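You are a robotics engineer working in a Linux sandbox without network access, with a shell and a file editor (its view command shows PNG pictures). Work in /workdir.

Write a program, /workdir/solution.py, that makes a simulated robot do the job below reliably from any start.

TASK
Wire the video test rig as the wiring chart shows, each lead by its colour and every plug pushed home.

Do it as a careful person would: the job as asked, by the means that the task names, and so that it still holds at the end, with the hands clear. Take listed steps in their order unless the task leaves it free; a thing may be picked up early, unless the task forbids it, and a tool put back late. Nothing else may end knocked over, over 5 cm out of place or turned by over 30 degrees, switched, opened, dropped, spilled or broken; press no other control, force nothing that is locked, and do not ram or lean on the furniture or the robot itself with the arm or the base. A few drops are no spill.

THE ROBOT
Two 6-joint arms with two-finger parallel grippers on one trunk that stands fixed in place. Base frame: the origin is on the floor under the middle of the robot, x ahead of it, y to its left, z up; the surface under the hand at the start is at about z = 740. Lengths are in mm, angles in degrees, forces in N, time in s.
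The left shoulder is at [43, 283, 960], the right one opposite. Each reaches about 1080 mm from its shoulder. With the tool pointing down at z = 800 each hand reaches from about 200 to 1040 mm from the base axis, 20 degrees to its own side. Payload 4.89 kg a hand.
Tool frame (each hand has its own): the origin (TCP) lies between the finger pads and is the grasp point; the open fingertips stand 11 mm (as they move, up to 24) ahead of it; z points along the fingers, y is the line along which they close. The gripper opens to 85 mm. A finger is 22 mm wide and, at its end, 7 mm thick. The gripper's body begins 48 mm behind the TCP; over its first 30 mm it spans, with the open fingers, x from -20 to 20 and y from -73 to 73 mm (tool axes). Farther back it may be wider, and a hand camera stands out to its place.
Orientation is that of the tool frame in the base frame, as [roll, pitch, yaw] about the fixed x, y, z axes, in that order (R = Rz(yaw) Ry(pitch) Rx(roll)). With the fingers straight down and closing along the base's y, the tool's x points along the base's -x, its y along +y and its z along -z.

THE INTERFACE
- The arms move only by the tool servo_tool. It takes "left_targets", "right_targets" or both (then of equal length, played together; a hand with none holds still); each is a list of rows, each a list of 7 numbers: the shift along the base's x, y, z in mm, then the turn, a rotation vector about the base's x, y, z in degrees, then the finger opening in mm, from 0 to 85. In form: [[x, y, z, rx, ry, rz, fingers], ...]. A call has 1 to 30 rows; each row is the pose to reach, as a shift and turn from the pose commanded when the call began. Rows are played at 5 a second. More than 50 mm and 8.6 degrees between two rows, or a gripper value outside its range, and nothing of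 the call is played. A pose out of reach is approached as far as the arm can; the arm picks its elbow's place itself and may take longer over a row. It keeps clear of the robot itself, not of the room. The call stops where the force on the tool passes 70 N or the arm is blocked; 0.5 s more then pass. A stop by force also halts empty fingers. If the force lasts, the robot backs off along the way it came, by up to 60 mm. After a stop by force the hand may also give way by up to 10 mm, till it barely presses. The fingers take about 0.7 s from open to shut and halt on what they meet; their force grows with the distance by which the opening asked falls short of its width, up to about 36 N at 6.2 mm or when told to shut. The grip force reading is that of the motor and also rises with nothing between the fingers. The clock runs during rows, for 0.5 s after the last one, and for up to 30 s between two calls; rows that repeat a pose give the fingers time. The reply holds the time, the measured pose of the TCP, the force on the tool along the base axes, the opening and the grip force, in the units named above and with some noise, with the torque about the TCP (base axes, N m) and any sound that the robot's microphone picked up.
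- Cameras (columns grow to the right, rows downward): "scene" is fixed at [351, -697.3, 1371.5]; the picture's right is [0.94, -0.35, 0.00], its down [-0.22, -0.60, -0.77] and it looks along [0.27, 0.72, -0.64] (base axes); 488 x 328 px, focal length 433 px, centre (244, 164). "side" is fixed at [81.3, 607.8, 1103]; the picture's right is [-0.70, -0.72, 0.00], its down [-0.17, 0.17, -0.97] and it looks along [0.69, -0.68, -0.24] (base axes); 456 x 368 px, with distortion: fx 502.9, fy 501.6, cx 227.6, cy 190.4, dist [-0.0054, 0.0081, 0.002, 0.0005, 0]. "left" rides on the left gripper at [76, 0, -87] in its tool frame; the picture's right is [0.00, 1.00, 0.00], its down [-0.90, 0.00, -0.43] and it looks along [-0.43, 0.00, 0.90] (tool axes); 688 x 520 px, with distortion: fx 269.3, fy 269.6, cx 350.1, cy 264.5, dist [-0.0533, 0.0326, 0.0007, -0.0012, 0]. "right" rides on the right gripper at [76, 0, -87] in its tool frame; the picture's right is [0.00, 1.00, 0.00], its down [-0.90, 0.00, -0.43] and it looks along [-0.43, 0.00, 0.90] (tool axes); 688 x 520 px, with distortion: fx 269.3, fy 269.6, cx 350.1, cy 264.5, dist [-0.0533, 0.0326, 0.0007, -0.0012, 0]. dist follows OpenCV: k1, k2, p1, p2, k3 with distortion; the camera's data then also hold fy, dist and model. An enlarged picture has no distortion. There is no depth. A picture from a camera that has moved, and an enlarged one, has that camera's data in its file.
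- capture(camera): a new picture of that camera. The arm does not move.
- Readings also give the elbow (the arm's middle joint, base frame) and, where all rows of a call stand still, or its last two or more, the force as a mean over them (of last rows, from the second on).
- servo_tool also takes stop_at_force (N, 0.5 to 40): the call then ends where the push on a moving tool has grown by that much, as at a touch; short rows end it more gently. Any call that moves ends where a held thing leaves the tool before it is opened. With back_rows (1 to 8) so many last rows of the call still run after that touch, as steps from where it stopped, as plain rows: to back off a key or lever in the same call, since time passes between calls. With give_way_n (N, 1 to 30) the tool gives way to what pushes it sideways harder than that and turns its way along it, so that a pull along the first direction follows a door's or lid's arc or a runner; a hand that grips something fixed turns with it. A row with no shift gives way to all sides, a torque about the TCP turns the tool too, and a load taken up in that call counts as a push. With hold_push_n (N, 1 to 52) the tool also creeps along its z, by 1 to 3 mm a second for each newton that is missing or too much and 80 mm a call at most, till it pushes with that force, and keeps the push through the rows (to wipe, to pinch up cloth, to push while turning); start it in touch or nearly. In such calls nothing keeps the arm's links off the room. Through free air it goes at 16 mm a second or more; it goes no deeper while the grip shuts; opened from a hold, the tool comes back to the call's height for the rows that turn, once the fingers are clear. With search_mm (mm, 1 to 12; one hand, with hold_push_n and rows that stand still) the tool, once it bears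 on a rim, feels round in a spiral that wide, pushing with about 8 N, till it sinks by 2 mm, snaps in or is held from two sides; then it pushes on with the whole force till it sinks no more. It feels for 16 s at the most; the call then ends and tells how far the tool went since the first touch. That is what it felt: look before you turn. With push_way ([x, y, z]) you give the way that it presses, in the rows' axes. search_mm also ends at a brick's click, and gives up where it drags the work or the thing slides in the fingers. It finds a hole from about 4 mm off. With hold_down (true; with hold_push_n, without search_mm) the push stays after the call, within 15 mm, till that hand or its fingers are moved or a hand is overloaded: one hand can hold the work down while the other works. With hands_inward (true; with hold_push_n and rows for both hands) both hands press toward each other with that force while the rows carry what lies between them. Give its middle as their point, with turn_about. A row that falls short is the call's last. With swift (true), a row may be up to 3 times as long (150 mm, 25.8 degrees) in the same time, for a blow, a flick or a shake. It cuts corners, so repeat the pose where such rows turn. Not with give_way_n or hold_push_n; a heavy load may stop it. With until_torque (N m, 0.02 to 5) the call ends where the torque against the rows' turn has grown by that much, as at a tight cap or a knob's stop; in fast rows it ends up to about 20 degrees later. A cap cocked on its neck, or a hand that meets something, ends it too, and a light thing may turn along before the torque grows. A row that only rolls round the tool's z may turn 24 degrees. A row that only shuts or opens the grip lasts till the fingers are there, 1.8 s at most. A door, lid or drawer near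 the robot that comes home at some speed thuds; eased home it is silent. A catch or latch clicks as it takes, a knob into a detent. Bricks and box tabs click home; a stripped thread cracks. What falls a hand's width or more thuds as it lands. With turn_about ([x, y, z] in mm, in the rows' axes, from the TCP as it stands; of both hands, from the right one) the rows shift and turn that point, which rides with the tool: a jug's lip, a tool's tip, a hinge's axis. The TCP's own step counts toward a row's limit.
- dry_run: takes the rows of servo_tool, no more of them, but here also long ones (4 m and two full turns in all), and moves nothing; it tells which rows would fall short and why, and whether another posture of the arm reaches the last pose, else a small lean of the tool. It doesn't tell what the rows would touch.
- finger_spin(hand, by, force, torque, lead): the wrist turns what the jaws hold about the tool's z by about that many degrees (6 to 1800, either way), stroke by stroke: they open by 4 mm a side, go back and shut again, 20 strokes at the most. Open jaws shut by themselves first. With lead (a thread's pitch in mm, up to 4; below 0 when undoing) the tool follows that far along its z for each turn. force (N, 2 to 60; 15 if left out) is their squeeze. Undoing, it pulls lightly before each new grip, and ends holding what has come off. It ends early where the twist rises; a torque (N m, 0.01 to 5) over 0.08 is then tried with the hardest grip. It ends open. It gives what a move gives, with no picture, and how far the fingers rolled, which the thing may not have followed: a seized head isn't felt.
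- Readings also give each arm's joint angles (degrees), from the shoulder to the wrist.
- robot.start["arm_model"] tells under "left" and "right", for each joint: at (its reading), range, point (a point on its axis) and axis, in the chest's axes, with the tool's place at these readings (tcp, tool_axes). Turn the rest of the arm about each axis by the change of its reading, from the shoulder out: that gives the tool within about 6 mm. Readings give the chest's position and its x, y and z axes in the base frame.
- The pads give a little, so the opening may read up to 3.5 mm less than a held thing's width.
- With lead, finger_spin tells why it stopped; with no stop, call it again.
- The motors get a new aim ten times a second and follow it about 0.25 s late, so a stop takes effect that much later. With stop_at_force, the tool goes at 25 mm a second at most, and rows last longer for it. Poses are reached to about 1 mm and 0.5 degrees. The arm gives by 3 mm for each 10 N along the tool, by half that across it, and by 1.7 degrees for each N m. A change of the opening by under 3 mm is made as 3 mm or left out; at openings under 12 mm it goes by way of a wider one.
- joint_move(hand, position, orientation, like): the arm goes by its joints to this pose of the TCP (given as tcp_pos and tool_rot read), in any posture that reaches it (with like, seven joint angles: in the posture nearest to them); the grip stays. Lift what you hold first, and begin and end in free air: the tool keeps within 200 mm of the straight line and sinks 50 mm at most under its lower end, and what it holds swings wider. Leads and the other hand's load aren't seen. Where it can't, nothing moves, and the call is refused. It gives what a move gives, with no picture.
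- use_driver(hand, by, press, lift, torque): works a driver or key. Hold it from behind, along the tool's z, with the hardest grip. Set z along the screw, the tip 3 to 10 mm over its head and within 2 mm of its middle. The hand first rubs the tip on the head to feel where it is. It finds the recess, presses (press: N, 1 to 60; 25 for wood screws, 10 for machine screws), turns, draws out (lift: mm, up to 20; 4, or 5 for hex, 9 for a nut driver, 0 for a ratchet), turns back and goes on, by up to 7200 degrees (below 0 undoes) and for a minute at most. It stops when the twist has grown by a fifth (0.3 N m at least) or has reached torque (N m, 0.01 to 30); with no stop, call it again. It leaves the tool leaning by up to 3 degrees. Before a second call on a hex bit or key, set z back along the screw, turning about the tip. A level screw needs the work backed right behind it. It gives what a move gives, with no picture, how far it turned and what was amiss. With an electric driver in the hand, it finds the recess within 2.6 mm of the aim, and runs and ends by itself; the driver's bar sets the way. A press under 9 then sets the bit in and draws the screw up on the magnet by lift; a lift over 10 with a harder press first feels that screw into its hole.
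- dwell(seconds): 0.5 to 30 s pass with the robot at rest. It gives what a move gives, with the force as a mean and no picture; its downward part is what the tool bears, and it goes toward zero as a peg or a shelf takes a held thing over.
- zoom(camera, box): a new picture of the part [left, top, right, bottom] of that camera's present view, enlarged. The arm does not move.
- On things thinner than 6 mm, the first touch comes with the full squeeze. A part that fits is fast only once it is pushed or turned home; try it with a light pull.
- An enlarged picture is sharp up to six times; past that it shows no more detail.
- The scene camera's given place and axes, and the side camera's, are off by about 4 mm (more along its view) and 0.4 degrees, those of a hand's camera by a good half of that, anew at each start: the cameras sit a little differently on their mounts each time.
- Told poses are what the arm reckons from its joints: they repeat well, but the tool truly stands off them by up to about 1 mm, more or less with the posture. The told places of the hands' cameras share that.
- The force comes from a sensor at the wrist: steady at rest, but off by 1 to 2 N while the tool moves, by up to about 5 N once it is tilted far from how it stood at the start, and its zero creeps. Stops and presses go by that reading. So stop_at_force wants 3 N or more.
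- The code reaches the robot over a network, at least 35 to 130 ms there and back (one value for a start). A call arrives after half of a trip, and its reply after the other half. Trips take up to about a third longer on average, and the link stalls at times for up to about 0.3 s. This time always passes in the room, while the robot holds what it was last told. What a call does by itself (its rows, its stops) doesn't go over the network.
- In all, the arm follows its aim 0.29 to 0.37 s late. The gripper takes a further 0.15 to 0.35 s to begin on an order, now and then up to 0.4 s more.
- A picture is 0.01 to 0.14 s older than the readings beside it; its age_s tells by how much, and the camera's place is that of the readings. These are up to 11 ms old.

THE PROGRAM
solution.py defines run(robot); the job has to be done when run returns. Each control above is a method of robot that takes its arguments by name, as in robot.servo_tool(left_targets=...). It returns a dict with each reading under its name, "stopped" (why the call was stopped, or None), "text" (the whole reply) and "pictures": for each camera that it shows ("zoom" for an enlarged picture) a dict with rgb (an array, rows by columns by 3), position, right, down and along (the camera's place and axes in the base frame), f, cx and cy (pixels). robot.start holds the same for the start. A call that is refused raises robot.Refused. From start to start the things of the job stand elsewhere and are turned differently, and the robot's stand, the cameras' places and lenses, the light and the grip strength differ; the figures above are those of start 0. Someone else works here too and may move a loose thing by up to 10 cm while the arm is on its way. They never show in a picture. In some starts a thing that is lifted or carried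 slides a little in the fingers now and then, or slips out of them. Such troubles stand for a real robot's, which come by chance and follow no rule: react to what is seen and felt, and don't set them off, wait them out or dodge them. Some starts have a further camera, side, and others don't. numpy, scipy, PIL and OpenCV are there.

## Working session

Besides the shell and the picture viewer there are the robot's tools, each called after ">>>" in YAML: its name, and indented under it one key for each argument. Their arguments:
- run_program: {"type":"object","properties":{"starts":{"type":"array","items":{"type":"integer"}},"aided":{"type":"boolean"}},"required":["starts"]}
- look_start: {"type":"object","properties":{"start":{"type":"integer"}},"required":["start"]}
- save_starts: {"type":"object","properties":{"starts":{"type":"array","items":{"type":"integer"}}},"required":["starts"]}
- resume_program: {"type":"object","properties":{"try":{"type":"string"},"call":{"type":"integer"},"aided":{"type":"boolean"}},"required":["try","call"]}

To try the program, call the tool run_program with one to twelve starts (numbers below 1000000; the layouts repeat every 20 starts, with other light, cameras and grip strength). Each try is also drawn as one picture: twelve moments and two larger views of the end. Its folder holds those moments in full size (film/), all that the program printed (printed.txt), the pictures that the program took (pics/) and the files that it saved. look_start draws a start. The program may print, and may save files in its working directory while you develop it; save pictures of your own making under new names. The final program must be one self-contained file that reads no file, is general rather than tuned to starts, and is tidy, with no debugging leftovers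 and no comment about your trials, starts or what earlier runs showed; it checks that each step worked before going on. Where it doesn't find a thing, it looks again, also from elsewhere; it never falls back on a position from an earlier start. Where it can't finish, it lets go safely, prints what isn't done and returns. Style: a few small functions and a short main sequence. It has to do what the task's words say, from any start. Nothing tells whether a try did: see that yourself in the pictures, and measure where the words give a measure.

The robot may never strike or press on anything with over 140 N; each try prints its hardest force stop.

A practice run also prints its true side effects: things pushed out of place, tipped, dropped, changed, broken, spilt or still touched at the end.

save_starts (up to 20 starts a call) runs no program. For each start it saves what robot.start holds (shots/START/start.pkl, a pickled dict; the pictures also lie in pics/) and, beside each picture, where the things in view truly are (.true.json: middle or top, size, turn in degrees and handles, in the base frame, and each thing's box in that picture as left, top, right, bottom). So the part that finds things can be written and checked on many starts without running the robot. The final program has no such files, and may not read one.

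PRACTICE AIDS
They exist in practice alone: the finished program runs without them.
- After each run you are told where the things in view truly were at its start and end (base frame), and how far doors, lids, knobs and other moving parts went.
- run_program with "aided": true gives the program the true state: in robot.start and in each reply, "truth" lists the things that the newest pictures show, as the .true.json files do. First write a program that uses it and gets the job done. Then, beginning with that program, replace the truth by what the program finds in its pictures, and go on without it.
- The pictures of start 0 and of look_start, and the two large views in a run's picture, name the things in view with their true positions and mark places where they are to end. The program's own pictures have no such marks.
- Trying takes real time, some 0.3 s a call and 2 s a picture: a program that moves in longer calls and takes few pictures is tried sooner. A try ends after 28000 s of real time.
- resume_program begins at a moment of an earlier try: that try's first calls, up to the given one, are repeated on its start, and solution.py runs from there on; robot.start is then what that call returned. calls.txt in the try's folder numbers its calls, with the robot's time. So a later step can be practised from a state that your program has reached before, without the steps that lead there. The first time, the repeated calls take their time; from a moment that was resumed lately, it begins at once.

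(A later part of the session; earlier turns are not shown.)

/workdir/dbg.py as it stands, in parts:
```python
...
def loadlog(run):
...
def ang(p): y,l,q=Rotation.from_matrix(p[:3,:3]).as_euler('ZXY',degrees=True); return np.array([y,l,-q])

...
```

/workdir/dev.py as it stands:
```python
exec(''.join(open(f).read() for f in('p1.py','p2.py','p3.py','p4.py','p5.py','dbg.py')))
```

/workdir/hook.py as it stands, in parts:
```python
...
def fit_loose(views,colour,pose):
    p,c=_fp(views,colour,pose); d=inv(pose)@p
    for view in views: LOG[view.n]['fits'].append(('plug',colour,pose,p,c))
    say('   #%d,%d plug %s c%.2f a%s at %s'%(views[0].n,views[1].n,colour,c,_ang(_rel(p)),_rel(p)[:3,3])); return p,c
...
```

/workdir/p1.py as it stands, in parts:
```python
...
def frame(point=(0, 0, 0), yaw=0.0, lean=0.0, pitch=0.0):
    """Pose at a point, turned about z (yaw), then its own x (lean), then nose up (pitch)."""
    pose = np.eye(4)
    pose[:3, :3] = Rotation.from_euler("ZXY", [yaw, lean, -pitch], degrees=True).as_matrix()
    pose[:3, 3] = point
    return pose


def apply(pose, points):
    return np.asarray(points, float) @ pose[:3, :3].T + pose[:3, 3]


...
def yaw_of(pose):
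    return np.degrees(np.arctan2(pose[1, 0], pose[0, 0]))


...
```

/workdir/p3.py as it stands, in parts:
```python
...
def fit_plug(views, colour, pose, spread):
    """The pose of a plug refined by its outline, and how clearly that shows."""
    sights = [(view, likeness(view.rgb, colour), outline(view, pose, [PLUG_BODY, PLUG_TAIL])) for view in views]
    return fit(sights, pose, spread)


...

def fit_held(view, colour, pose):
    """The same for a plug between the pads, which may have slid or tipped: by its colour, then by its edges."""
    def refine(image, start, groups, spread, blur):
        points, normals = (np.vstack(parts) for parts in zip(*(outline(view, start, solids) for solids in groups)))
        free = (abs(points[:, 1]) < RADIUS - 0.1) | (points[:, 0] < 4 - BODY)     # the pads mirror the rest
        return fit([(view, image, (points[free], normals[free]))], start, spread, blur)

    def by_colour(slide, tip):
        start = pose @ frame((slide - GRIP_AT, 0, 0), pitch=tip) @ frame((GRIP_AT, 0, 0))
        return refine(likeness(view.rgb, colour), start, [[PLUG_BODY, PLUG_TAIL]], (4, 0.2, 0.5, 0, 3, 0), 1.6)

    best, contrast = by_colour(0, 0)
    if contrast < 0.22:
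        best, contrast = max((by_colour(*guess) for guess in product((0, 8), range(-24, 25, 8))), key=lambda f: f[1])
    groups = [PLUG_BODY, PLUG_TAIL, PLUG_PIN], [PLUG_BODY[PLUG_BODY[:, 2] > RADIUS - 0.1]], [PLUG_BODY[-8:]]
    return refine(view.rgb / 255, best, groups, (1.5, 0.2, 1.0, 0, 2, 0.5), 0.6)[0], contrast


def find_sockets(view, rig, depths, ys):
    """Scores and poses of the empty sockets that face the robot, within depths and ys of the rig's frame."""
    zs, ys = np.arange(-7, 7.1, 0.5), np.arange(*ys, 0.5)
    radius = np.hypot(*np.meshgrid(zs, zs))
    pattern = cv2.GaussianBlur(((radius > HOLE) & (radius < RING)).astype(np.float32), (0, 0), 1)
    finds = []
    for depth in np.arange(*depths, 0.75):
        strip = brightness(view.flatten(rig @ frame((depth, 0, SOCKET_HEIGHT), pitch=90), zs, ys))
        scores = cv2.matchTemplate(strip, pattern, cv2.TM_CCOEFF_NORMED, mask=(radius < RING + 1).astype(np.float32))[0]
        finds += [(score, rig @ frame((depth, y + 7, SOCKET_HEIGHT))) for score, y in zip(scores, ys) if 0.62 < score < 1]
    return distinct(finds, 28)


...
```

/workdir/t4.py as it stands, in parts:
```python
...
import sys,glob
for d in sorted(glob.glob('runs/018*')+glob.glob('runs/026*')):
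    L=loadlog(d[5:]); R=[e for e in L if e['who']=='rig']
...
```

```bash
cd /workdir && cat > t15.py <<'E'
exec(open('dev.py').read())
from multiprocessing import Pool
def one(d):
    L=loadlog(d[5:]); rig=[e for e in L if e['who']=='rig'][0]['rig']; out=[]; seen=set()
    E=[e for e in L if e['who']=='locate' and e['fits']]
    for a,b in zip(E[::2],E[1::2]):
        f=a['fits'][0]; key=f[1]+a['hand'][0]; V=[a['view'],b['view']]
        if key=='whiter' or abs(ang(f[3])[2])>4:
            p,c=fit_loose(V,f[1],f[2]); q=inv(rig)@p
            m=apply(p,(-15,0,0)); lv=frame(m,yaw_of(p))@frame((15,0,0))
            p2,c2=fit_plug(V,f[1],lv,(3,1,2,0,0,2)); q2=inv(rig)@p2
            out.append('%s #%d %-7s free y%.1f z%.1f p%5.1f c%.2f | level y%.1f z%.1f c%.2f'%(d[5:],[k for k,e in enumerate(L) if e is a][0],key,q[1,3],q[2,3],ang(q)[2],c,q2[1,3],q2[2,3],c2))
    return out
ds=[d for d in sorted(glob.glob('runs/032*')+glob.glob('runs/027*')+glob.glob('runs/026*')) if '217' not in d and '027_start76' not in d]
with Pool(2) as p: R=sum(p.map(one,ds),[])
for r in R:
    if abs(float(r.split(' p')[-1].split('c')[0]))>3: print(r)
print(len(R))
E
time python t15.py
```

```text
026_start63 #439 whitel  free y296.5 z6.1 p  4.4 c0.50 | level y296.3 z4.4 c0.51
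026_start64 #58 bluel   free y310.1 z6.4 p -4.6 c0.51 | level y310.2 z8.3 c0.46
026_start64 #92 bluel   free y311.1 z5.7 p -6.0 c0.53 | level y311.4 z8.1 c0.45
026_start66 #250 oranger free y-155.9 z5.9 p -6.8 c0.54 | level y-155.4 z8.7 c0.46
026_start66 #279 oranger free y-156.1 z8.1 p -5.4 c0.55 | level y-155.8 z10.2 c0.48
026_start66 #340 orangel free y69.5 z6.2 p -6.7 c0.19 | level y69.4 z7.6 c0.19
026_start66 #474 orangel free y150.3 z41.0 p -5.0 c0.41 | level y150.3 z42.4 c0.42
026_start66 #555 purpler free y-134.7 z7.9 p -4.6 c0.55 | level y-134.8 z9.9 c0.54
026_start66 #590 purpler free y-135.3 z6.7 p -6.6 c0.44 | level y-135.4 z9.2 c0.36
026_start66 #630 purpler free y-136.6 z8.0 p-11.1 c0.55 | level y-136.7 z12.0 c0.40
026_start66 #748 whiter  free y-252.2 z4.5 p-11.8 c0.51 | level y-253.0 z9.2 c0.39
026_start66 #779 whiter  free y-196.2 z6.4 p -8.8 c0.45 | level y-195.7 z9.0 c0.40
026_start66 #816 whiter  free y-190.6 z4.1 p-22.6 c0.49 | level y-190.2 z12.7 c0.26
026_start66 #855 whiter  free y-180.5 z6.1 p-22.4 c0.48 | level y-179.2 z13.3 c0.30
026_start66 #894 whiter  free y-182.7 z18.3 p 21.9 c0.40 | level y-183.3 z12.0 c0.29
026_start66 #932 whiter  free y-179.2 z20.8 p 19.2 c0.37 | level y-180.2 z13.0 c0.30
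026_start67 #409 whitel  free y202.9 z5.6 p -4.8 c0.54 | level y203.2 z7.8 c0.53
026_start67 #416 whiter  free y-74.5 z7.2 p-17.7 c0.54 | level y-74.2 z12.7 c0.32
026_start67 #446 whitel  free y201.6 z4.9 p -4.2 c0.56 | level y201.8 z6.9 c0.54
026_start67 #453 whiter  free y-72.6 z5.9 p-19.1 c0.47 | level y-72.5 z12.1 c0.29
026_start67 #529 whiter  free y-63.8 z6.3 p-13.8 c0.52 | level y-62.9 z10.9 c0.35
026_start67 #566 whiter  free y-61.9 z3.9 p-34.7 c0.55 | level y-61.8 z11.7 c0.22
026_start67 #604 whiter  free y-60.0 z4.2 p-36.2 c0.53 | level y-59.6 z14.2 c0.22
026_start67 #642 whiter  free y-57.6 z6.6 p-17.5 c0.43 | level y-57.8 z12.0 c0.29
026_start68 #358 purplel free y299.0 z8.2 p  6.2 c0.47 | level y299.2 z5.8 c0.46
026_start68 #410 whiter  free y-178.9 z4.1 p -6.8 c0.45 | level y-179.4 z5.7 c0.46
026_start69 #284 orangel free y164.1 z7.4 p -4.8 c0.55 | level y164.2 z9.3 c0.51
026_start69 #413 whitel  free y-79.3 z10.0 p -5.0 c0.52 | level y-79.4 z11.9 c0.50
027_start67 #387 whiter  free y-179.1 z1.4 p -9.1 c0.44 | level y-177.0 z4.3 c0.37
027_start67 #415 whitel  free y311.3 z4.8 p -4.3 c0.55 | level y311.5 z6.9 c0.53
027_start69 #316 orangel free y111.6 z5.6 p -6.3 c0.53 | level y111.9 z8.1 c0.47
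027_start69 #399 purplel free y296.2 z7.9 p  4.5 c0.53 | level y296.2 z6.0 c0.54
027_start71 #422 whiter  free y-175.9 z7.8 p  8.3 c0.33 | level y-176.0 z5.3 c0.33
027_start74 #401 purplel free y298.1 z10.0 p  7.8 c0.41 | level y297.8 z8.1 c0.48
027_start74 #457 whitel  free y305.3 z8.0 p  6.6 c0.47 | level y305.6 z5.4 c0.49
032_start19 #313 whiter  free y-177.9 z6.8 p  7.9 c0.34 | level y-178.4 z3.8 c0.42
032_start237 #253 purplel free y296.9 z6.0 p  6.3 c0.41 | level y297.0 z4.3 c0.42
032_start237 #305 whiter  free y-176.7 z1.9 p-10.9 c0.42 | level y-177.6 z5.0 c0.45
032_start252 #253 purplel free y294.0 z7.8 p  4.0 c0.48 | level y294.2 z6.5 c0.45
032_start252 #310 whiter  free y-176.1 z7.6 p  3.5 c0.35 | level y-176.1 z5.2 c0.35
032_start276 #307 whiter  free y-177.7 z1.9 p -9.6 c0.41 | level y-175.8 z4.5 c0.35
032_start76 #310 whiter  free y-175.8 z7.9 p 10.8 c0.34 | level y-177.3 z4.7 c0.34
71
real	0m56.654s
user	1m46.291s
sys	0m4.010s
```

```bash
cd /workdir && cat > t16.py <<'E'
exec(open('dev.py').read())
from multiprocessing import Pool
src=open('p3.py').read(); a=src.index('def fit_held'); b=src.index('def find_sockets')
exec(src[a:b].replace('def fit_held','def fit_multi').replace('contrast < 0.22','True'))
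def one(d):
    L=loadlog(d[5:]); out=[]
    for k,e in enumerate(L):
        if e['who']=='line_up' and e['fits'] and e['fits'][0][0]=='plug' and e['fits'][0][1] in('orange','white'):
            f=e['fits'][0]
            p,c=fit_held(e['view'],f[1],f[2])
            if c<0.34:
                p2,c2=fit_multi(e['view'],f[1],f[2]); D=inv(p)@p2
                out.append((c,'%s #%d %s %s was %.2f now %.2f multi %.2f diff %s %.1f'%(d[5:],k,f[1],e['hand'][0],f[4],c,c2,D[:3,3],ang(D)[2])))
    return out
ds=[d for d in sorted(glob.glob('runs/032*')+glob.glob('runs/027*')+glob.glob('runs/026*')+glob.glob('runs/018*'))]
with Pool(2) as p: R=sum(p.map(one,ds),[])
for r in sorted(R)[:30]: print(r[1])
print(len(R))
E
time python t16.py
```

```text
026_start67 #302 orange l was 0.23 now 0.24 multi 0.32 diff [-0.17  0.02  0.1 ] -0.3
026_start68 #297 orange l was 0.28 now 0.24 multi 0.33 diff [-0.09 -0.02  0.06] -0.0
027_start71 #450 white r was 0.26 now 0.24 multi 0.34 diff [ 0.35 -0.01 -0.15] 0.1
026_start63 #333 orange l was 0.32 now 0.27 multi 0.29 diff [-0.43 -0.    0.34] -0.2
018_start53 #440 orange l was 0.22 now 0.27 multi 0.27 diff [-0.  0.  0.] 0.0
032_start228 #228 orange l was 0.32 now 0.28 multi 0.32 diff [ 0.13 -0.02 -0.09] 0.1
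018_start59 #506 orange l was 0.25 now 0.28 multi 0.29 diff [-0.42 -0.02  0.31] -0.2
032_start252 #335 white r was 0.28 now 0.28 multi 0.35 diff [-0.05  0.    0.03] -0.1
018_start53 #443 orange l was 0.28 now 0.28 multi 0.32 diff [1.32 0.16 2.25] 9.1
032_start264 #230 orange l was 0.30 now 0.29 multi 0.32 diff [-0.3  -0.01  0.23] -0.1
032_start262 #332 white r was 0.30 now 0.29 multi 0.33 diff [-0.85 -0.01  0.6 ] -0.5
026_start62 #303 orange l was 0.28 now 0.30 multi 0.35 diff [-0.    0.02  0.01] 0.0
018_start55 #509 orange l was 0.30 now 0.30 multi 0.31 diff [-0.  0.  0.] 0.0
027_start74 #376 orange l was 0.32 now 0.30 multi 0.33 diff [ 0.26 -0.   -0.19] 0.2
032_start76 #231 orange l was 0.34 now 0.30 multi 0.34 diff [ 0.06 -0.01 -0.04] 0.0
026_start62 #467 white l was 0.30 now 0.30 multi 0.38 diff [-0.53 -0.    0.34] -0.5
032_start76 #335 white r was 0.31 now 0.31 multi 0.34 diff [-0.04  0.    0.02] -0.1
018_start54 #303 orange l was 0.31 now 0.31 multi 0.33 diff [ 0.09 -0.   -0.06] 0.1
018_start55 #432 orange l was 0.32 now 0.31 multi 0.34 diff [-0.07 -0.    0.08] 0.0
018_start50 #395 orange l was 0.31 now 0.31 multi 0.33 diff [ 0.16  0.   -0.1 ] 0.1
018_start55 #435 orange l was 0.32 now 0.32 multi 0.35 diff [ 0.07 -0.01 -0.26] -0.3
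032_start237 #228 orange l was 0.32 now 0.32 multi 0.36 diff [ 0.04 -0.   -0.02] 0.1
027_start77 #334 orange l was 0.37 now 0.32 multi 0.38 diff [-0.2   0.    0.15] -0.1
026_start70 #373 orange l was 0.31 now 0.32 multi 0.32 diff [-0.22 -0.    0.16] -0.1
032_start250 #227 orange l was 0.34 now 0.32 multi 0.32 diff [ 0.01 -0.   -0.03] -0.1
026_start69 #306 orange l was 0.32 now 0.32 multi 0.34 diff [ 0.34  0.03 -0.25] 0.2
026_start65 #306 orange l was 0.30 now 0.33 multi 0.35 diff [ 0.19  0.01 -0.13] 0.1
018_start55 #444 orange l was 0.32 now 0.33 multi 0.35 diff [ 0.44 -0.09 -0.83] -0.6
018_start55 #420 orange l was 0.28 now 0.33 multi 0.34 diff [ 0.15 -0.01 -0.11] 0.1
018_start60 #298 orange l was 0.33 now 0.34 multi 0.34 diff [-0.  0.  0.] 0.0
32
real	1m18.455s
user	2m7.202s
sys	0m11.827s
```

```bash
cd /workdir && wc -l p1.py p2.py p3.py p4.py p5.py hook.py && cat mk.sh && cat p1.py p2.py
```

```text
  188 p1.py
   97 p2.py
  119 p3.py
  153 p4.py
  330 p5.py
  131 hook.py
 1018 total
cd /workdir && cat p1.py p2.py p3.py p4.py p5.py hook.py | sed "s/^FAULTS=set()/FAULTS='$*'.split()/" > solution.py && python -c "import solution"
from dataclasses import dataclass
from itertools import combinations, product

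import cv2
import numpy as np
from numpy.linalg import inv, norm
from scipy.spatial.transform import Rotation

HANDS = {"left": 1, "right": -1}      # and the sign of y on their side
UP = np.array([0.0, 0.0, 1.0])
FINGERS_DOWN = np.diag([-1.0, 1.0, -1.0, 1.0])

# A plug's frame has its origin on the body's front face and x along the pin (mm).
PIN, BODY, RADIUS = 13.5, 30.0, 6.5
CORD = 4.5              # a cord's thickness
GRIP_AT = 17.0          # the fingers' middle, behind the front face
HOLE, RING = 2.1, 5.6    # radii of a socket's hole and of its bright ring
SOCKET_HEIGHT = 42.3    # above the mat
OPEN = 22.0             # finger opening that straddles one plug
TIP = 24.1              # fingertips ahead of the TCP at that opening
PITCH = 14              # the fingers point this much forward as they take a plug
STANDOFF = 18           # between pin and socket while both are measured
HOME = 5                # a plug that stands out by less is home
APART = 210             # the least distance between the hands
TABLE = 745             # the table's height, roughly
HUES = {"red": (1, 12), "orange": (24, 11), "yellow": (49, 14),      # middle and half range (degrees)
        "green": (132, 22), "blue": (224, 16), "purple": (272, 24)}
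COLOURS = [*HUES, "white"]


# ---------------------------------------------------------------- geometry

def frame(point=(0, 0, 0), yaw=0.0, lean=0.0, pitch=0.0):
    """Pose at a point, turned about z (yaw), then its own x (lean), then nose up (pitch)."""
    pose = np.eye(4)
    pose[:3, :3] = Rotation.from_euler("ZXY", [yaw, lean, -pitch], degrees=True).as_matrix()
    pose[:3, 3] = point
    return pose


def apply(pose, points):
    return np.asarray(points, float) @ pose[:3, :3].T + pose[:3, 3]


def grid(xs, ys):
    """Points of the xy plane: a row for each x, a column for each y."""
    return np.stack(np.meshgrid(xs, ys, [0.0], indexing="ij"), -1)[:, :, 0]


def distance(pose, other):
    return norm(pose[:3, 3] - other[:3, 3])


def across(rig, pose):
    """How far to the left a pose lies in the rig's frame."""
    return (inv(rig) @ pose)[1, 3]


def yaw_of(pose):
    return np.degrees(np.arctan2(pose[1, 0], pose[0, 0]))


def coordinates(tool, middle):
    """Position, yaw, lean and pitch of a tool pose, the yaw within half a turn of a middle."""
    yaw, lean, pitch = Rotation.from_matrix((tool @ FINGERS_DOWN)[:3, :3]).as_euler("ZXY", degrees=True)
    return np.array([*tool[:3, 3], middle + (yaw - middle + 180) % 360 - 180, lean, -pitch])


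def circle(x, radius, count=8):
    """Corners of a regular polygon round the x axis, with a flat side up."""
    angles = (np.arange(count) + 0.5) * 2 * np.pi / count
    reach = radius / np.cos(np.pi / count)
    return np.stack([np.full(count, x), reach * np.cos(angles), reach * np.sin(angles)], 1)


PLUG_BODY = np.vstack([circle(0, 5.5), circle(-1, RADIUS), circle(3 - BODY, RADIUS), circle(-BODY, 5.2)])
PLUG_TAIL = np.vstack([circle(-BODY, 3.9, 16), circle(-BODY - 10, 2.8, 16)])
PLUG_PIN = np.vstack([circle(0, 1.65, 16), circle(PIN - 1.7, 1.65, 16), circle(PIN, 0.9, 16)])


# ---------------------------------------------------------------- pictures

class View:
    """A picture and the place of its camera."""

    def __init__(self, picture, position, tint):
        self.rgb = develop(picture["rgb"], tint)
        self.position = position
        self.axes = np.array([picture["right"], picture["down"], picture["along"]])
        self.focal, self.centre = picture["f"], np.array([picture["cx"], picture["cy"]])

    def project(self, points):
        local = (points - self.position) @ self.axes.T
        return self.centre + self.focal * local[..., :2] / np.maximum(local[..., 2:], 1.0)

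    def flatten(self, pose, xs, ys):
        """The picture as laid onto the xy plane of a pose: a row for each x, a column for each y."""
        return sample(self.rgb, self.project(apply(pose, grid(xs, ys))))


def sample(image, pixels):
    return cv2.remap(image, pixels.astype(np.float32), None, cv2.INTER_LINEAR, borderMode=cv2.BORDER_REPLICATE)


def brightness(rgb):
    return np.log(rgb.mean(2, dtype=np.float32) + 12)


def ramp(values, zero, one):
    return np.clip((values - zero) / (one - zero), 0, 1)


def likeness(rgb, colour):
    """0 to 1 for each pixel: how much it looks like a lead of that colour."""
    hue, saturation, value = cv2.split(cv2.cvtColor(rgb / 255, cv2.COLOR_RGB2HSV))
    if colour == "white":
        return ramp(saturation, 0.36, 0.2) * ramp(value, 0.42, 0.75)
    if colour == "mat":
        return ramp(abs(hue - 187), 22, 16) * ramp(saturation, 0.2, 0.3) * ramp(value, 0.1, 0.2)
    middle, reach = HUES[colour]
    off = np.abs((hue - middle + 180) % 360 - 180)
    return ramp(off, reach + 3, reach - 3) * ramp(saturation, 0.25, 0.48) * ramp(value, 0.12, 0.27)


def develop(rgb, tint):
    """A picture freed of the camera's tint, and given back the red whose loss in glare turns orange into yellow."""
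    raw = rgb.astype(np.float32)
    rgb = raw / tint ** ramp(raw.min(2, keepdims=True), 230, 150)      # white glare has no tint
    exposure = np.percentile(rgb[..., 1] * (likeness(rgb, "mat") > 0.5), 85)
    lost = (raw[..., 0] > 250) & (raw[..., 2] < 200)
    rgb[lost, 0] += np.maximum(2.3 * exposure - rgb[lost, 0], 0) / 2
    return rgb


def outline(view, pose, solids):
    """Points on the joint outline of convex solids, and the outward normals there in the picture."""
    pixels = [view.project(apply(pose, solid)).astype(np.float32) for solid in solids]
    hulls = [cv2.convexHull(p, returnPoints=False)[:, 0] for p in pixels]
    points, normals = [], []
    for solid, flat, hull in zip(solids, pixels, hulls):
        others = [p[h] for p, h in zip(pixels, hulls) if p is not flat]
        for a, b in zip(hull, np.roll(hull, -1)):
            side = flat[b] - flat[a]
            count = int(np.ceil(norm(side) / 8))
            for t in (np.arange(count) + 0.5) / count:
                if all(cv2.pointPolygonTest(o, (flat[a] + t * side).tolist(), False) < 0 for o in others):
                    points.append(solid[a] + t * (solid[b] - solid[a]))
                    normals.append(np.array([side[1], -side[0]]) / norm(side))
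    return np.array(points), np.array(normals)


def fit(sights, pose, spread, blur=1.6):
    """Shifts and turns a model till the images are brightest inside its edges against outside them.

    A sight is a view, an image made from it, and the model's edges there.
    spread is the doubt along and about the model's own axes (mm, degrees).
    Returns the best pose and the mean contrast across the edges.
    """
    spread = np.array(spread, float) + 1e-6
    mean, cover = np.zeros(6), np.diag(spread ** 2)
    rng = np.random.default_rng(0)
    pixels_per_mm = sights[0][0].focal / norm(pose[:3, 3] - sights[0][0].position)
    for width in np.geomspace(blur * pixels_per_mm, 1.6, 14):
        tries = rng.multivariate_normal(mean, cover, 900)
        turns = Rotation.from_rotvec(tries[:, 3:], degrees=True).as_matrix()
        contrast = 0
        for view, image, (points, normals) in sights:
            pixels = view.project(apply(pose, points @ turns.transpose(0, 2, 1) + tries[:, None, :3]))
            soft = cv2.GaussianBlur(image, (0, 0), width / 1.5)
            step = sample(soft, pixels - width * normals) - sample(soft, pixels + width * normals)
            step = np.clip(step, -0.6, 0.6) if image.ndim == 2 else np.sqrt(norm(step, axis=2))
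            contrast = contrast + step.mean(1) / len(sights)
        best = np.argsort(0.001 * ((tries / spread) ** 2).sum(1) - contrast)[:45]
        mean, cover = tries[best].mean(0), 2.0 * np.cov(tries[best].T)
    change = np.eye(4)
    change[:3, :3], change[:3, 3] = Rotation.from_rotvec(mean[3:], degrees=True).as_matrix(), mean[:3]
    return pose @ change, contrast[best].mean()


def fit_pads(view, tool, gap):
    """How far the pads' grey side faces appear off their place in the tool frame, how clearly, and in what colour."""
    faces = [np.array([[11, side * (gap / 2 + y), z] for y in (1.5, 6.5) for z in (-13.5, 24.0)])
             for side in (-1, 1)]
    points, normals = outline(view, tool, faces)
    clear = points[:, 2] < 11          # nearer the tips, the background borders on the faces
    seen, contrast = fit([(view, brightness(view.rgb), (points[clear], normals[clear]))], tool, (3, 3, 3, 0, 0, 0))
    middles = np.mean(faces, 1)[:, None] + np.outer(np.arange(-15, 15), UP)
    return (inv(tool) @ seen)[:3, 3], contrast, sample(view.rgb, view.project(apply(seen, middles))).mean((0, 1))


# ---------------------------------------------------------------- the robot

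class Arms:
    """Both hands: moves to absolute poses, and pictures from their calibrated cameras."""

    def __init__(self, robot):
        self.robot, self.reply, self.snaps = robot, robot.start, 0
        self.gap, self.tint = dict.fromkeys(HANDS, OPEN), dict.fromkeys(HANDS, 1)
        self.lens, self.mount, self.base = {}, {}, {}
        for hand in HANDS:
            picture, into_tool = robot.start["pictures"][hand], inv(self.pose(hand))
            self.mount[hand] = apply(into_tool, picture["position"])
            axes = np.array([picture["right"], picture["down"], picture["along"]]) @ into_tool[:3, :3].T
            self.lens[hand] = axes, picture["f"], np.array([picture["cx"], picture["cy"]]), picture["rgb"].shape
            self.base[hand] = np.array(robot.start["arm_model"][hand]["point"][0])

    def pose(self, hand):
        pose = frame(self.reply[hand + "_tcp_pos"])
        pose[:3, :3] = Rotation.from_euler("xyz", self.reply[hand + "_tool_rot"], degrees=True).as_matrix()
        return pose

    def ends(self, hand, goal):
        """Position and angles of the tool now and at a goal, the yaws such that the wrist can turn between them."""
        shoulder, *_, wrist = HANDS[hand] * np.array(self.reply[hand + "_joint angles"])
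        now, then = (complex(*(pose[:3, 3] - self.base[hand])[:2]) for pose in (self.pose(hand), goal))
        swing = np.angle(then / now, deg=True)
        return coordinates(self.pose(hand), wrist - shoulder), coordinates(goal, swing - shoulder)

    def paths(self, goals, step, turn=8):
        """For each hand, equally many poses from where it is to its goal."""
        ends = {hand: self.ends(hand, goal) for hand, goal in goals.items()}
        count = int(max(max(norm((b - a)[:3]) / step, np.abs(b - a)[3:].sum() / turn)
                        for a, b in ends.values())) + 1
        return {h: [frame(c[:3], *c[3:]) @ FINGERS_DOWN for c in np.linspace(a, b, count + 1)]
                for h, (a, b) in ends.items()}

    def rows(self, hand, path):
        """The later poses of a path as rows from its first."""
        turns = [Rotation.from_matrix(p[:3, :3] @ path[0][:3, :3].T).as_rotvec(degrees=True) for p in path]
        return [np.r_[p[:3, 3] - path[0][:3, 3], turn, self.gap[hand]].tolist() for p, turn in zip(path, turns)][1:]

    def servo(self, **arguments):
        """Plays rows, counts the snaps that were heard, and tells whether the call was stopped."""
        self.reply = self.robot.servo_tool(**arguments)
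        self.snaps += "snap" in self.reply["text"]
        return bool(self.reply["stopped"])

    def move(self, goals, step=40, **options):
        """Moves the hands together, step mm a row at most. Tells whether that went without a stop."""
        paths = self.paths(goals, step)
        for first in range(0, len(next(iter(paths.values()))) - 1, 20):
            rows = {h + "_targets": self.rows(h, path[first:first + 21]) for h, path in paths.items()}
            if self.servo(**{name: r + r[-1:] for name, r in rows.items()}, **options):
                return False
        return True

    def shift(self, hand, by, step=10, **options):
        """A straight move from the commanded pose. Tells whether it was stopped."""
        count = min(int(norm(by) / step) + 1, 29)
        rows = [np.r_[np.multiply(by, k / count), 0, 0, 0, self.gap[hand]].tolist() for k in range(1, count + 1)]
        return self.servo(**{hand + "_targets": rows + rows[-1:]}, **options)

    def grip(self, hand, gap):
        self.gap[hand] = gap
        self.servo(**{hand + "_targets": [[0, 0, 0, 0, 0, 0, gap]] * 3})

    def holds(self, hand):
        return self.gap[hand] == 0 and abs(self.reply[hand + "_finger_gap"] - 2 * RADIUS) < 2

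    def reaches(self, hand, goal):
        path = self.paths({hand: goal}, 400, 60)[hand]
        return "short" not in self.robot.dry_run(**{hand + "_targets": self.rows(hand, path)})["text"]

    def look(self, hand, point, width):
        """An enlarged picture round a point, width pixels of the full picture wide."""
        tool = self.pose(hand)
        axes, focal, centre, shape = self.lens[hand]
        local = axes @ (apply(inv(tool), point) - self.mount[hand])
        half = np.array([width, width * shape[0] / shape[1]]) / 2
        middle = np.clip(centre + focal * local[:2] / local[2], half, np.array(shape[1::-1]) - half)
        box = np.r_[middle - half, middle + half].round().astype(int).tolist()
        picture = self.robot.zoom(camera=hand, box=box)["pictures"]["zoom"]
        return View(picture, apply(tool, self.mount[hand]), self.tint[hand])

    def calibrate(self, hand):
        """Corrects the camera's place on the hand and its tint from how it sees the finger pads."""
        tool, self.tint[hand] = self.pose(hand), 1
        view = self.look(hand, apply(tool, (11, 0, 4)), 130)
        for _ in range(2):
            offset, contrast, grey = fit_pads(view, tool, self.reply[hand + "_finger_gap"])
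            if contrast < 0.2:
                return False
            self.mount[hand], self.tint[hand] = self.mount[hand] - offset, grey / grey[1]
            view.position = apply(tool, self.mount[hand])
        return True
```

```bash
cd /workdir && cat p3.py p4.py
```

```text
# ---------------------------------------------------------------- finding things

def distinct(finds, apart):
    """Of (score, pose) pairs, the best ones that lie apart from each other."""
    kept = []
    for score, pose in sorted(finds, key=lambda find: -find[0]):
        if all(distance(pose, other) > apart for _, other in kept):
            kept.append((score, pose))
    return kept


def mat_area(view):
    """1 for the pixels within the mat's outline, else 0."""
    bare = cv2.morphologyEx((likeness(view.rgb, "mat") > 0.5).astype(np.uint8), cv2.MORPH_OPEN, np.ones((5, 5)))
    patches = cv2.findContours(bare, cv2.RETR_EXTERNAL, cv2.CHAIN_APPROX_SIMPLE)[0]
    patches = [p for p in patches if cv2.contourArea(p) > 0.01 * bare.size]
    return cv2.fillConvexPoly(bare * 0, cv2.convexHull(np.vstack(patches)), 1) if patches else bare


# Round a plug's middle, seen from above: its two flanks, its tail, and the free room beside and before it.
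ZONES = np.array([grid(np.linspace(*xs, 7), ys).reshape(-1, 3) for xs, ys in (
    ((-13, 13), (3.2, 5.2)), ((-13, 13), (-3.2, -5.2)), ((-26, -17), (-2, 2)),
    ((-13, 13), (10, 13)), ((-13, 13), (-10, -13)), ((18, 25), (-3.5, 3.5)))])


def find_plugs(view, mat, colour, xs, ys):
    """Scores and middles of the plugs of a colour that lie within xs and ys of the mat's frame."""
    image = likeness(view.rgb, colour) * mat_area(view)
    spots = apply(mat, grid(np.arange(*xs, 1.5), np.arange(*ys, 1.5)) + UP * RADIUS)
    spots = spots[sample(cv2.blur(image, (5, 5)), view.project(spots)) > 0.6][:30000]
    finds = []
    for yaw in range(0, 360, 10) if len(spots) else ():
        pixels = view.project(spots[:, None] + apply(frame(yaw=yaw), ZONES.reshape(-1, 3)))
        left, right, tail, *room = sample(image, pixels).reshape(len(spots), len(ZONES), -1).mean(2).T
        scores = np.minimum(left, right) * (0.7 + 0.3 * tail) - 0.5 * np.max(room, 0)
        finds += [(score, frame(spot, yaw)) for score, spot in zip(scores[scores > 0.5], spots[scores > 0.5])]
    return distinct(finds, 28)


def fit_plug(views, colour, pose, spread):
    """The pose of a plug refined by its outline, and how clearly that shows."""
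    sights = [(view, likeness(view.rgb, colour), outline(view, pose, [PLUG_BODY, PLUG_TAIL])) for view in views]
    return fit(sights, pose, spread)


def fit_loose(views, colour, middle):
    """The same for a plug that may rest on other leads, from its middle as the first view has it on the mat."""
    ray = views[0].position - middle[:3, 3]
    guesses = [frame(height * ray / ray[2]) @ middle @ frame((BODY / 2, 0, 0)) for height in (0, 12, 24, 36)]
    pose, _ = max((fit_plug(views, colour, guess, (2, 2, 4, 0, 10, 6)) for guess in guesses), key=lambda f: f[1])
    return fit_plug(views, colour, pose, (1, 1, 2, 0, 4, 2))


def fit_held(view, colour, pose):
    """The same for a plug between the pads, which may have slid or tipped: by its colour, then by its edges."""
    def refine(image, start, groups, spread, blur):
        points, normals = (np.vstack(parts) for parts in zip(*(outline(view, start, solids) for solids in groups)))
        free = (abs(points[:, 1]) < RADIUS - 0.1) | (points[:, 0] < 4 - BODY)     # the pads mirror the rest
        return fit([(view, image, (points[free], normals[free]))], start, spread, blur)

    def by_colour(slide, tip):
        start = pose @ frame((slide - GRIP_AT, 0, 0), pitch=tip) @ frame((GRIP_AT, 0, 0))
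        return refine(likeness(view.rgb, colour), start, [[PLUG_BODY, PLUG_TAIL]], (4, 0.2, 0.5, 0, 3, 0), 1.6)

    best, contrast = by_colour(0, 0)
    if contrast < 0.22:
        best, contrast = max((by_colour(*guess) for guess in product((0, 8), range(-24, 25, 8))), key=lambda f: f[1])
    groups = [PLUG_BODY, PLUG_TAIL, PLUG_PIN], [PLUG_BODY[PLUG_BODY[:, 2] > RADIUS - 0.1]], [PLUG_BODY[-8:]]
    return refine(view.rgb / 255, best, groups, (1.5, 0.2, 1.0, 0, 2, 0.5), 0.6)[0], contrast


def find_sockets(view, rig, depths, ys):
    """Scores and poses of the empty sockets that face the robot, within depths and ys of the rig's frame."""
    zs, ys = np.arange(-7, 7.1, 0.5), np.arange(*ys, 0.5)
    radius = np.hypot(*np.meshgrid(zs, zs))
    pattern = cv2.GaussianBlur(((radius > HOLE) & (radius < RING)).astype(np.float32), (0, 0), 1)
    finds = []
    for depth in np.arange(*depths, 0.75):
        strip = brightness(view.flatten(rig @ frame((depth, 0, SOCKET_HEIGHT), pitch=90), zs, ys))
        scores = cv2.matchTemplate(strip, pattern, cv2.TM_CCOEFF_NORMED, mask=(radius < RING + 1).astype(np.float32))[0]
        finds += [(score, rig @ frame((depth, y + 7, SOCKET_HEIGHT))) for score, y in zip(scores, ys) if 0.62 < score < 1]
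    return distinct(finds, 28)


def fit_socket(view, pose, spread):
    """The pose of a socket refined by its ring and hole, and how clearly they show."""
    (ring, outward), (hole, inward) = (outline(view, pose, [circle(0, r, 16)]) for r in (RING, HOLE))
    edges = np.vstack([ring, hole]), np.vstack([outward, -inward])
    return fit([(view, brightness(view.rgb), edges)], pose, spread)


def chart_dots(view):
    """Columns and hues of the chart's row of coloured dots, from left to right, or None."""
    balanced = (cv2.blur(view.rgb, (3, 3)) / np.median(view.rgb, (0, 1))).astype(np.float32)
    chroma, hue = np.ptp(balanced, axis=2), (cv2.cvtColor(balanced, cv2.COLOR_RGB2HSV)[..., 0] + 30) % 360
    for least, size in product((0.2, 0.14), (9, 7, 11)):
        disc = cv2.getStructuringElement(cv2.MORPH_ELLIPSE, (size, size))
        strong = (chroma > np.maximum(least, cv2.dilate(chroma, disc) / 2)).astype(np.uint8)
        boxes, middles = cv2.connectedComponentsWithStats(cv2.morphologyEx(strong, cv2.MORPH_OPEN, disc))[2:]
        dots = middles[boxes[:, 2:4].max(1) < 2.4 * size].round().astype(int)
        dots = max((dots[abs(dots[:, 1] - v) < size] for _, v in dots), key=len, default=[])
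        if len(dots) == 2 * len(HUES):
            us, vs = dots[np.argsort(-dots[:, 0])].T
            if np.diff(np.sort(hue[vs, us]))[::2].max() < 12:
                return us, hue[vs, us]
    return None


def read_chart(columns, hues, ys):
    """The colour that the chart gives to each socket, whose places ys run from left to right, or None."""
    colours = [COLOURS[rank // 2] for rank in np.argsort(np.argsort(hues))]
    # White dots hardly show on the paper: they are the two that the drawing, made to scale, leaves over.
    misfit, white = min((np.polyfit(columns, np.delete(ys, pair), 1, full=True)[1][0], pair)
                        for pair in combinations(range(len(ys)), 2))
    for place in white:
        colours.insert(place, "white")
    return colours if misfit < len(columns) * 6 ** 2 else None


# ---------------------------------------------------------------- the survey
# The rig's frame lies on the mat below the row of sockets, with x into the boxes and y to the left.

class Failure(Exception):
    """A step that the job can't do without has not worked."""


@dataclass
class Socket:
    pose: np.ndarray
    colour: str
    filled: bool = False


def move_both(arms, rig, place, pitch):
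    """Takes the hands to a place left of the rig's middle and to its mirror image."""
    arms.move({hand: rig @ frame(np.multiply(place, (1, side, 1)), pitch=pitch) @ FINGERS_DOWN
               for hand, side in HANDS.items()})


def look_both(arms, rig, aim):
    """Pictures from the hands of a point left of the rig's middle and of its mirror image."""
    return [arms.look(hand, apply(rig, np.multiply(aim, (1, side, 1))), 410) for hand, side in HANDS.items()]


def feel_mat(arms, rig, view):
    """The mat's height, by a light touch on its barest place."""
    xs, ys = np.arange(-200, -40), np.arange(0, 320)
    bare = np.pad(likeness(view.flatten(rig, xs, ys), "mat") > 0.5, 1).astype(np.uint8)
    i, j = np.unravel_index(cv2.distanceTransform(bare, cv2.DIST_L2, 5).argmax(), bare.shape)
    arms.move({"left": rig @ frame((xs[i - 1], ys[j - 1], TIP + 45)) @ FINGERS_DOWN})
    if not any(arms.shift("left", -40 * UP, 2, stop_at_force=4) for _ in range(3)):
        raise Failure("the mat was not felt")
    height = arms.pose("left")[2, 3] - TIP
    arms.shift("left", 100 * UP, 40)
    return height


def find_mat(arms):
    """A first frame for the rig: on the mat, at the middle of the hindmost lead."""
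    table = frame((0, 0, TABLE))
    for x, y in (640, 200), (540, 300), (740, 160):
        move_both(arms, table, (x, y, 460), 5)
        if not all(map(arms.calibrate, HANDS)):
            continue
        views = look_both(arms, table, (x + 40, y - 30, 0))
        leads = [distinct([find for view in views for find in find_plugs(view, table, colour, (300, 1100), (-650, 650))
                           if find[0] > 0.85], 50) for colour in COLOURS]
        ends = np.array([[pose[:3, 3] for _, pose in lead] for lead in leads if len(lead) == 2])
        if len(ends) >= 4:
            along = ends[:, 0] - ends[:, 1]
            rig = frame(yaw=np.degrees(np.median(np.arctan(-along[:, 0] / along[:, 1]))))
            middles = apply(inv(rig), ends.mean(1))
            rig = rig @ frame((middles[:, 0].max(), middles[:, 1].mean(), TABLE))
            rig[2, 3] = feel_mat(arms, rig, views[0])
            return rig
    raise Failure("the leads were not found")


def scan_sockets(arms, rig):
    """Poses of the empty sockets seen so far, the clearest first, from one pair of places after another."""
    finds = []
    for place in (-100, 170, 190), (-130, 230, 220), (-150, 120, 200):
        move_both(arms, rig, place, 25)
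        for view in look_both(arms, rig, (10, place[1], SOCKET_HEIGHT)):
            finds += find_sockets(view, rig, (-60, 120), (-420, 420))
        yield [pose for _, pose in distinct(finds, 28)]


def find_row(arms, mat):
    """The rig's frame and the poses of all sockets, from left to right."""
    for poses in scan_sockets(arms, mat):
        points = np.array([pose[:3, 3] for pose in poses[:2 * len(COLOURS)]])
        if len(points) == 2 * len(COLOURS):
            x, y, _ = apply(inv(mat), points).T
            slope, depth = np.polyfit(y, x, 1)
            middle = (y.max() + y.min()) / 2
            rig = mat @ frame((depth + slope * middle, middle, 0), -np.degrees(np.arctan(slope)))
            return rig, [frame(point, yaw_of(rig)) for point in points[np.argsort(-y)]]
    raise Failure("not all sockets were found")


def find_again(arms, rig, socket):
    """Takes note of where an empty socket is now, in case its box has shifted."""
    for poses in scan_sockets(arms, rig):
        for pose in poses:
            if abs(across(socket.pose, pose)) < 15 and distance(socket.pose, pose) < 40:
                socket.pose = pose
                return


def survey(arms):
    """The rig's frame, and its sockets with the colours that the chart gives them."""
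    rig, poses = find_row(arms, find_mat(arms))
    for x, z in (-150, 330), (-200, 380), (-130, 280):
        arms.move({"left": rig @ frame((x, 30, z), pitch=62) @ FINGERS_DOWN,
                   "right": rig @ frame((-150, -280, 250)) @ FINGERS_DOWN})
        dots = chart_dots(arms.look("left", apply(rig, (200, 30, 260)), 330))
        colours = dots and read_chart(*dots, [across(rig, pose) for pose in poses])
        if colours:
            return rig, [Socket(pose, colour) for pose, colour in zip(poses, colours)]
    raise Failure("the chart could not be read")


def overviews(arms, rig):
    """Pictures of the mat and the sockets from both hands, from one pair of places after another."""
    for place in (-80, 190, 250), (-60, 260, 300), (-110, 120, 300):
        move_both(arms, rig, place, -5)
        yield look_both(arms, rig, (-140, place[1], 0))


def find_loose(arms, rig, sockets, colour):
    """The middles of a lead's loose plugs, from left to right."""
    finds, filled = [], [socket.pose for socket in sockets if socket.colour == colour and socket.filled]
    for views in overviews(arms, rig):
        more = [(score, pose) for view in views for score, pose in find_plugs(view, rig, colour, (-330, -14), (-420, 420))
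                if all(distance(pose, socket) > 60 for socket in filled)]
        finds = distinct(finds + more, 28)[:2 - len(filled)]
        if len(filled) + sum(score > 0.65 for score, _ in finds) == 2:
            break
    return sorted((pose for _, pose in finds), key=lambda pose: -across(rig, pose))


def wiring_order(arms, rig, sockets):
    """The colours so ordered that no plugged lead loops round a loose plug; else the hindmost comes first."""
    loose = {colour: find_loose(arms, rig, sockets, colour) for colour in COLOURS}

    def cost(colour):
        left, right = (across(rig, socket.pose) for socket in sockets if socket.colour == colour)
        ys = np.array([across(rig, plug) for other in loose if other != colour for plug in loose[other]])
        covered = np.maximum(np.minimum(left - ys, ys - right) + 30, 0).sum()
        return covered - 0.01 * sum((inv(rig) @ plug)[0, 3] for plug in loose[colour])

    while loose:
        colour = min(loose, key=cost)
        del loose[colour]
        yield colour


def inspect(arms, rig, sockets):
    """For each socket, how far its plug is seen to stand short of home; infinite where none is seen."""
    gaps = np.full(len(sockets), np.inf)
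    for views in overviews(arms, rig):
        for (k, socket), view in product(enumerate(sockets), views):
            if abs(across(rig, socket.pose) - across(rig, frame(view.position))) < 200:
                plug, contrast = fit_plug([view], socket.colour, socket.pose @ frame((-3, 0, 0)), (4, 2, 0, 0, 0, 0))
                if contrast > 0.25 and distance(plug, socket.pose) < PIN:
                    gaps[k] = min(gaps[k], -(inv(socket.pose) @ plug)[0, 3])
        if gaps.max() < HOME:
            break
    return gaps
```

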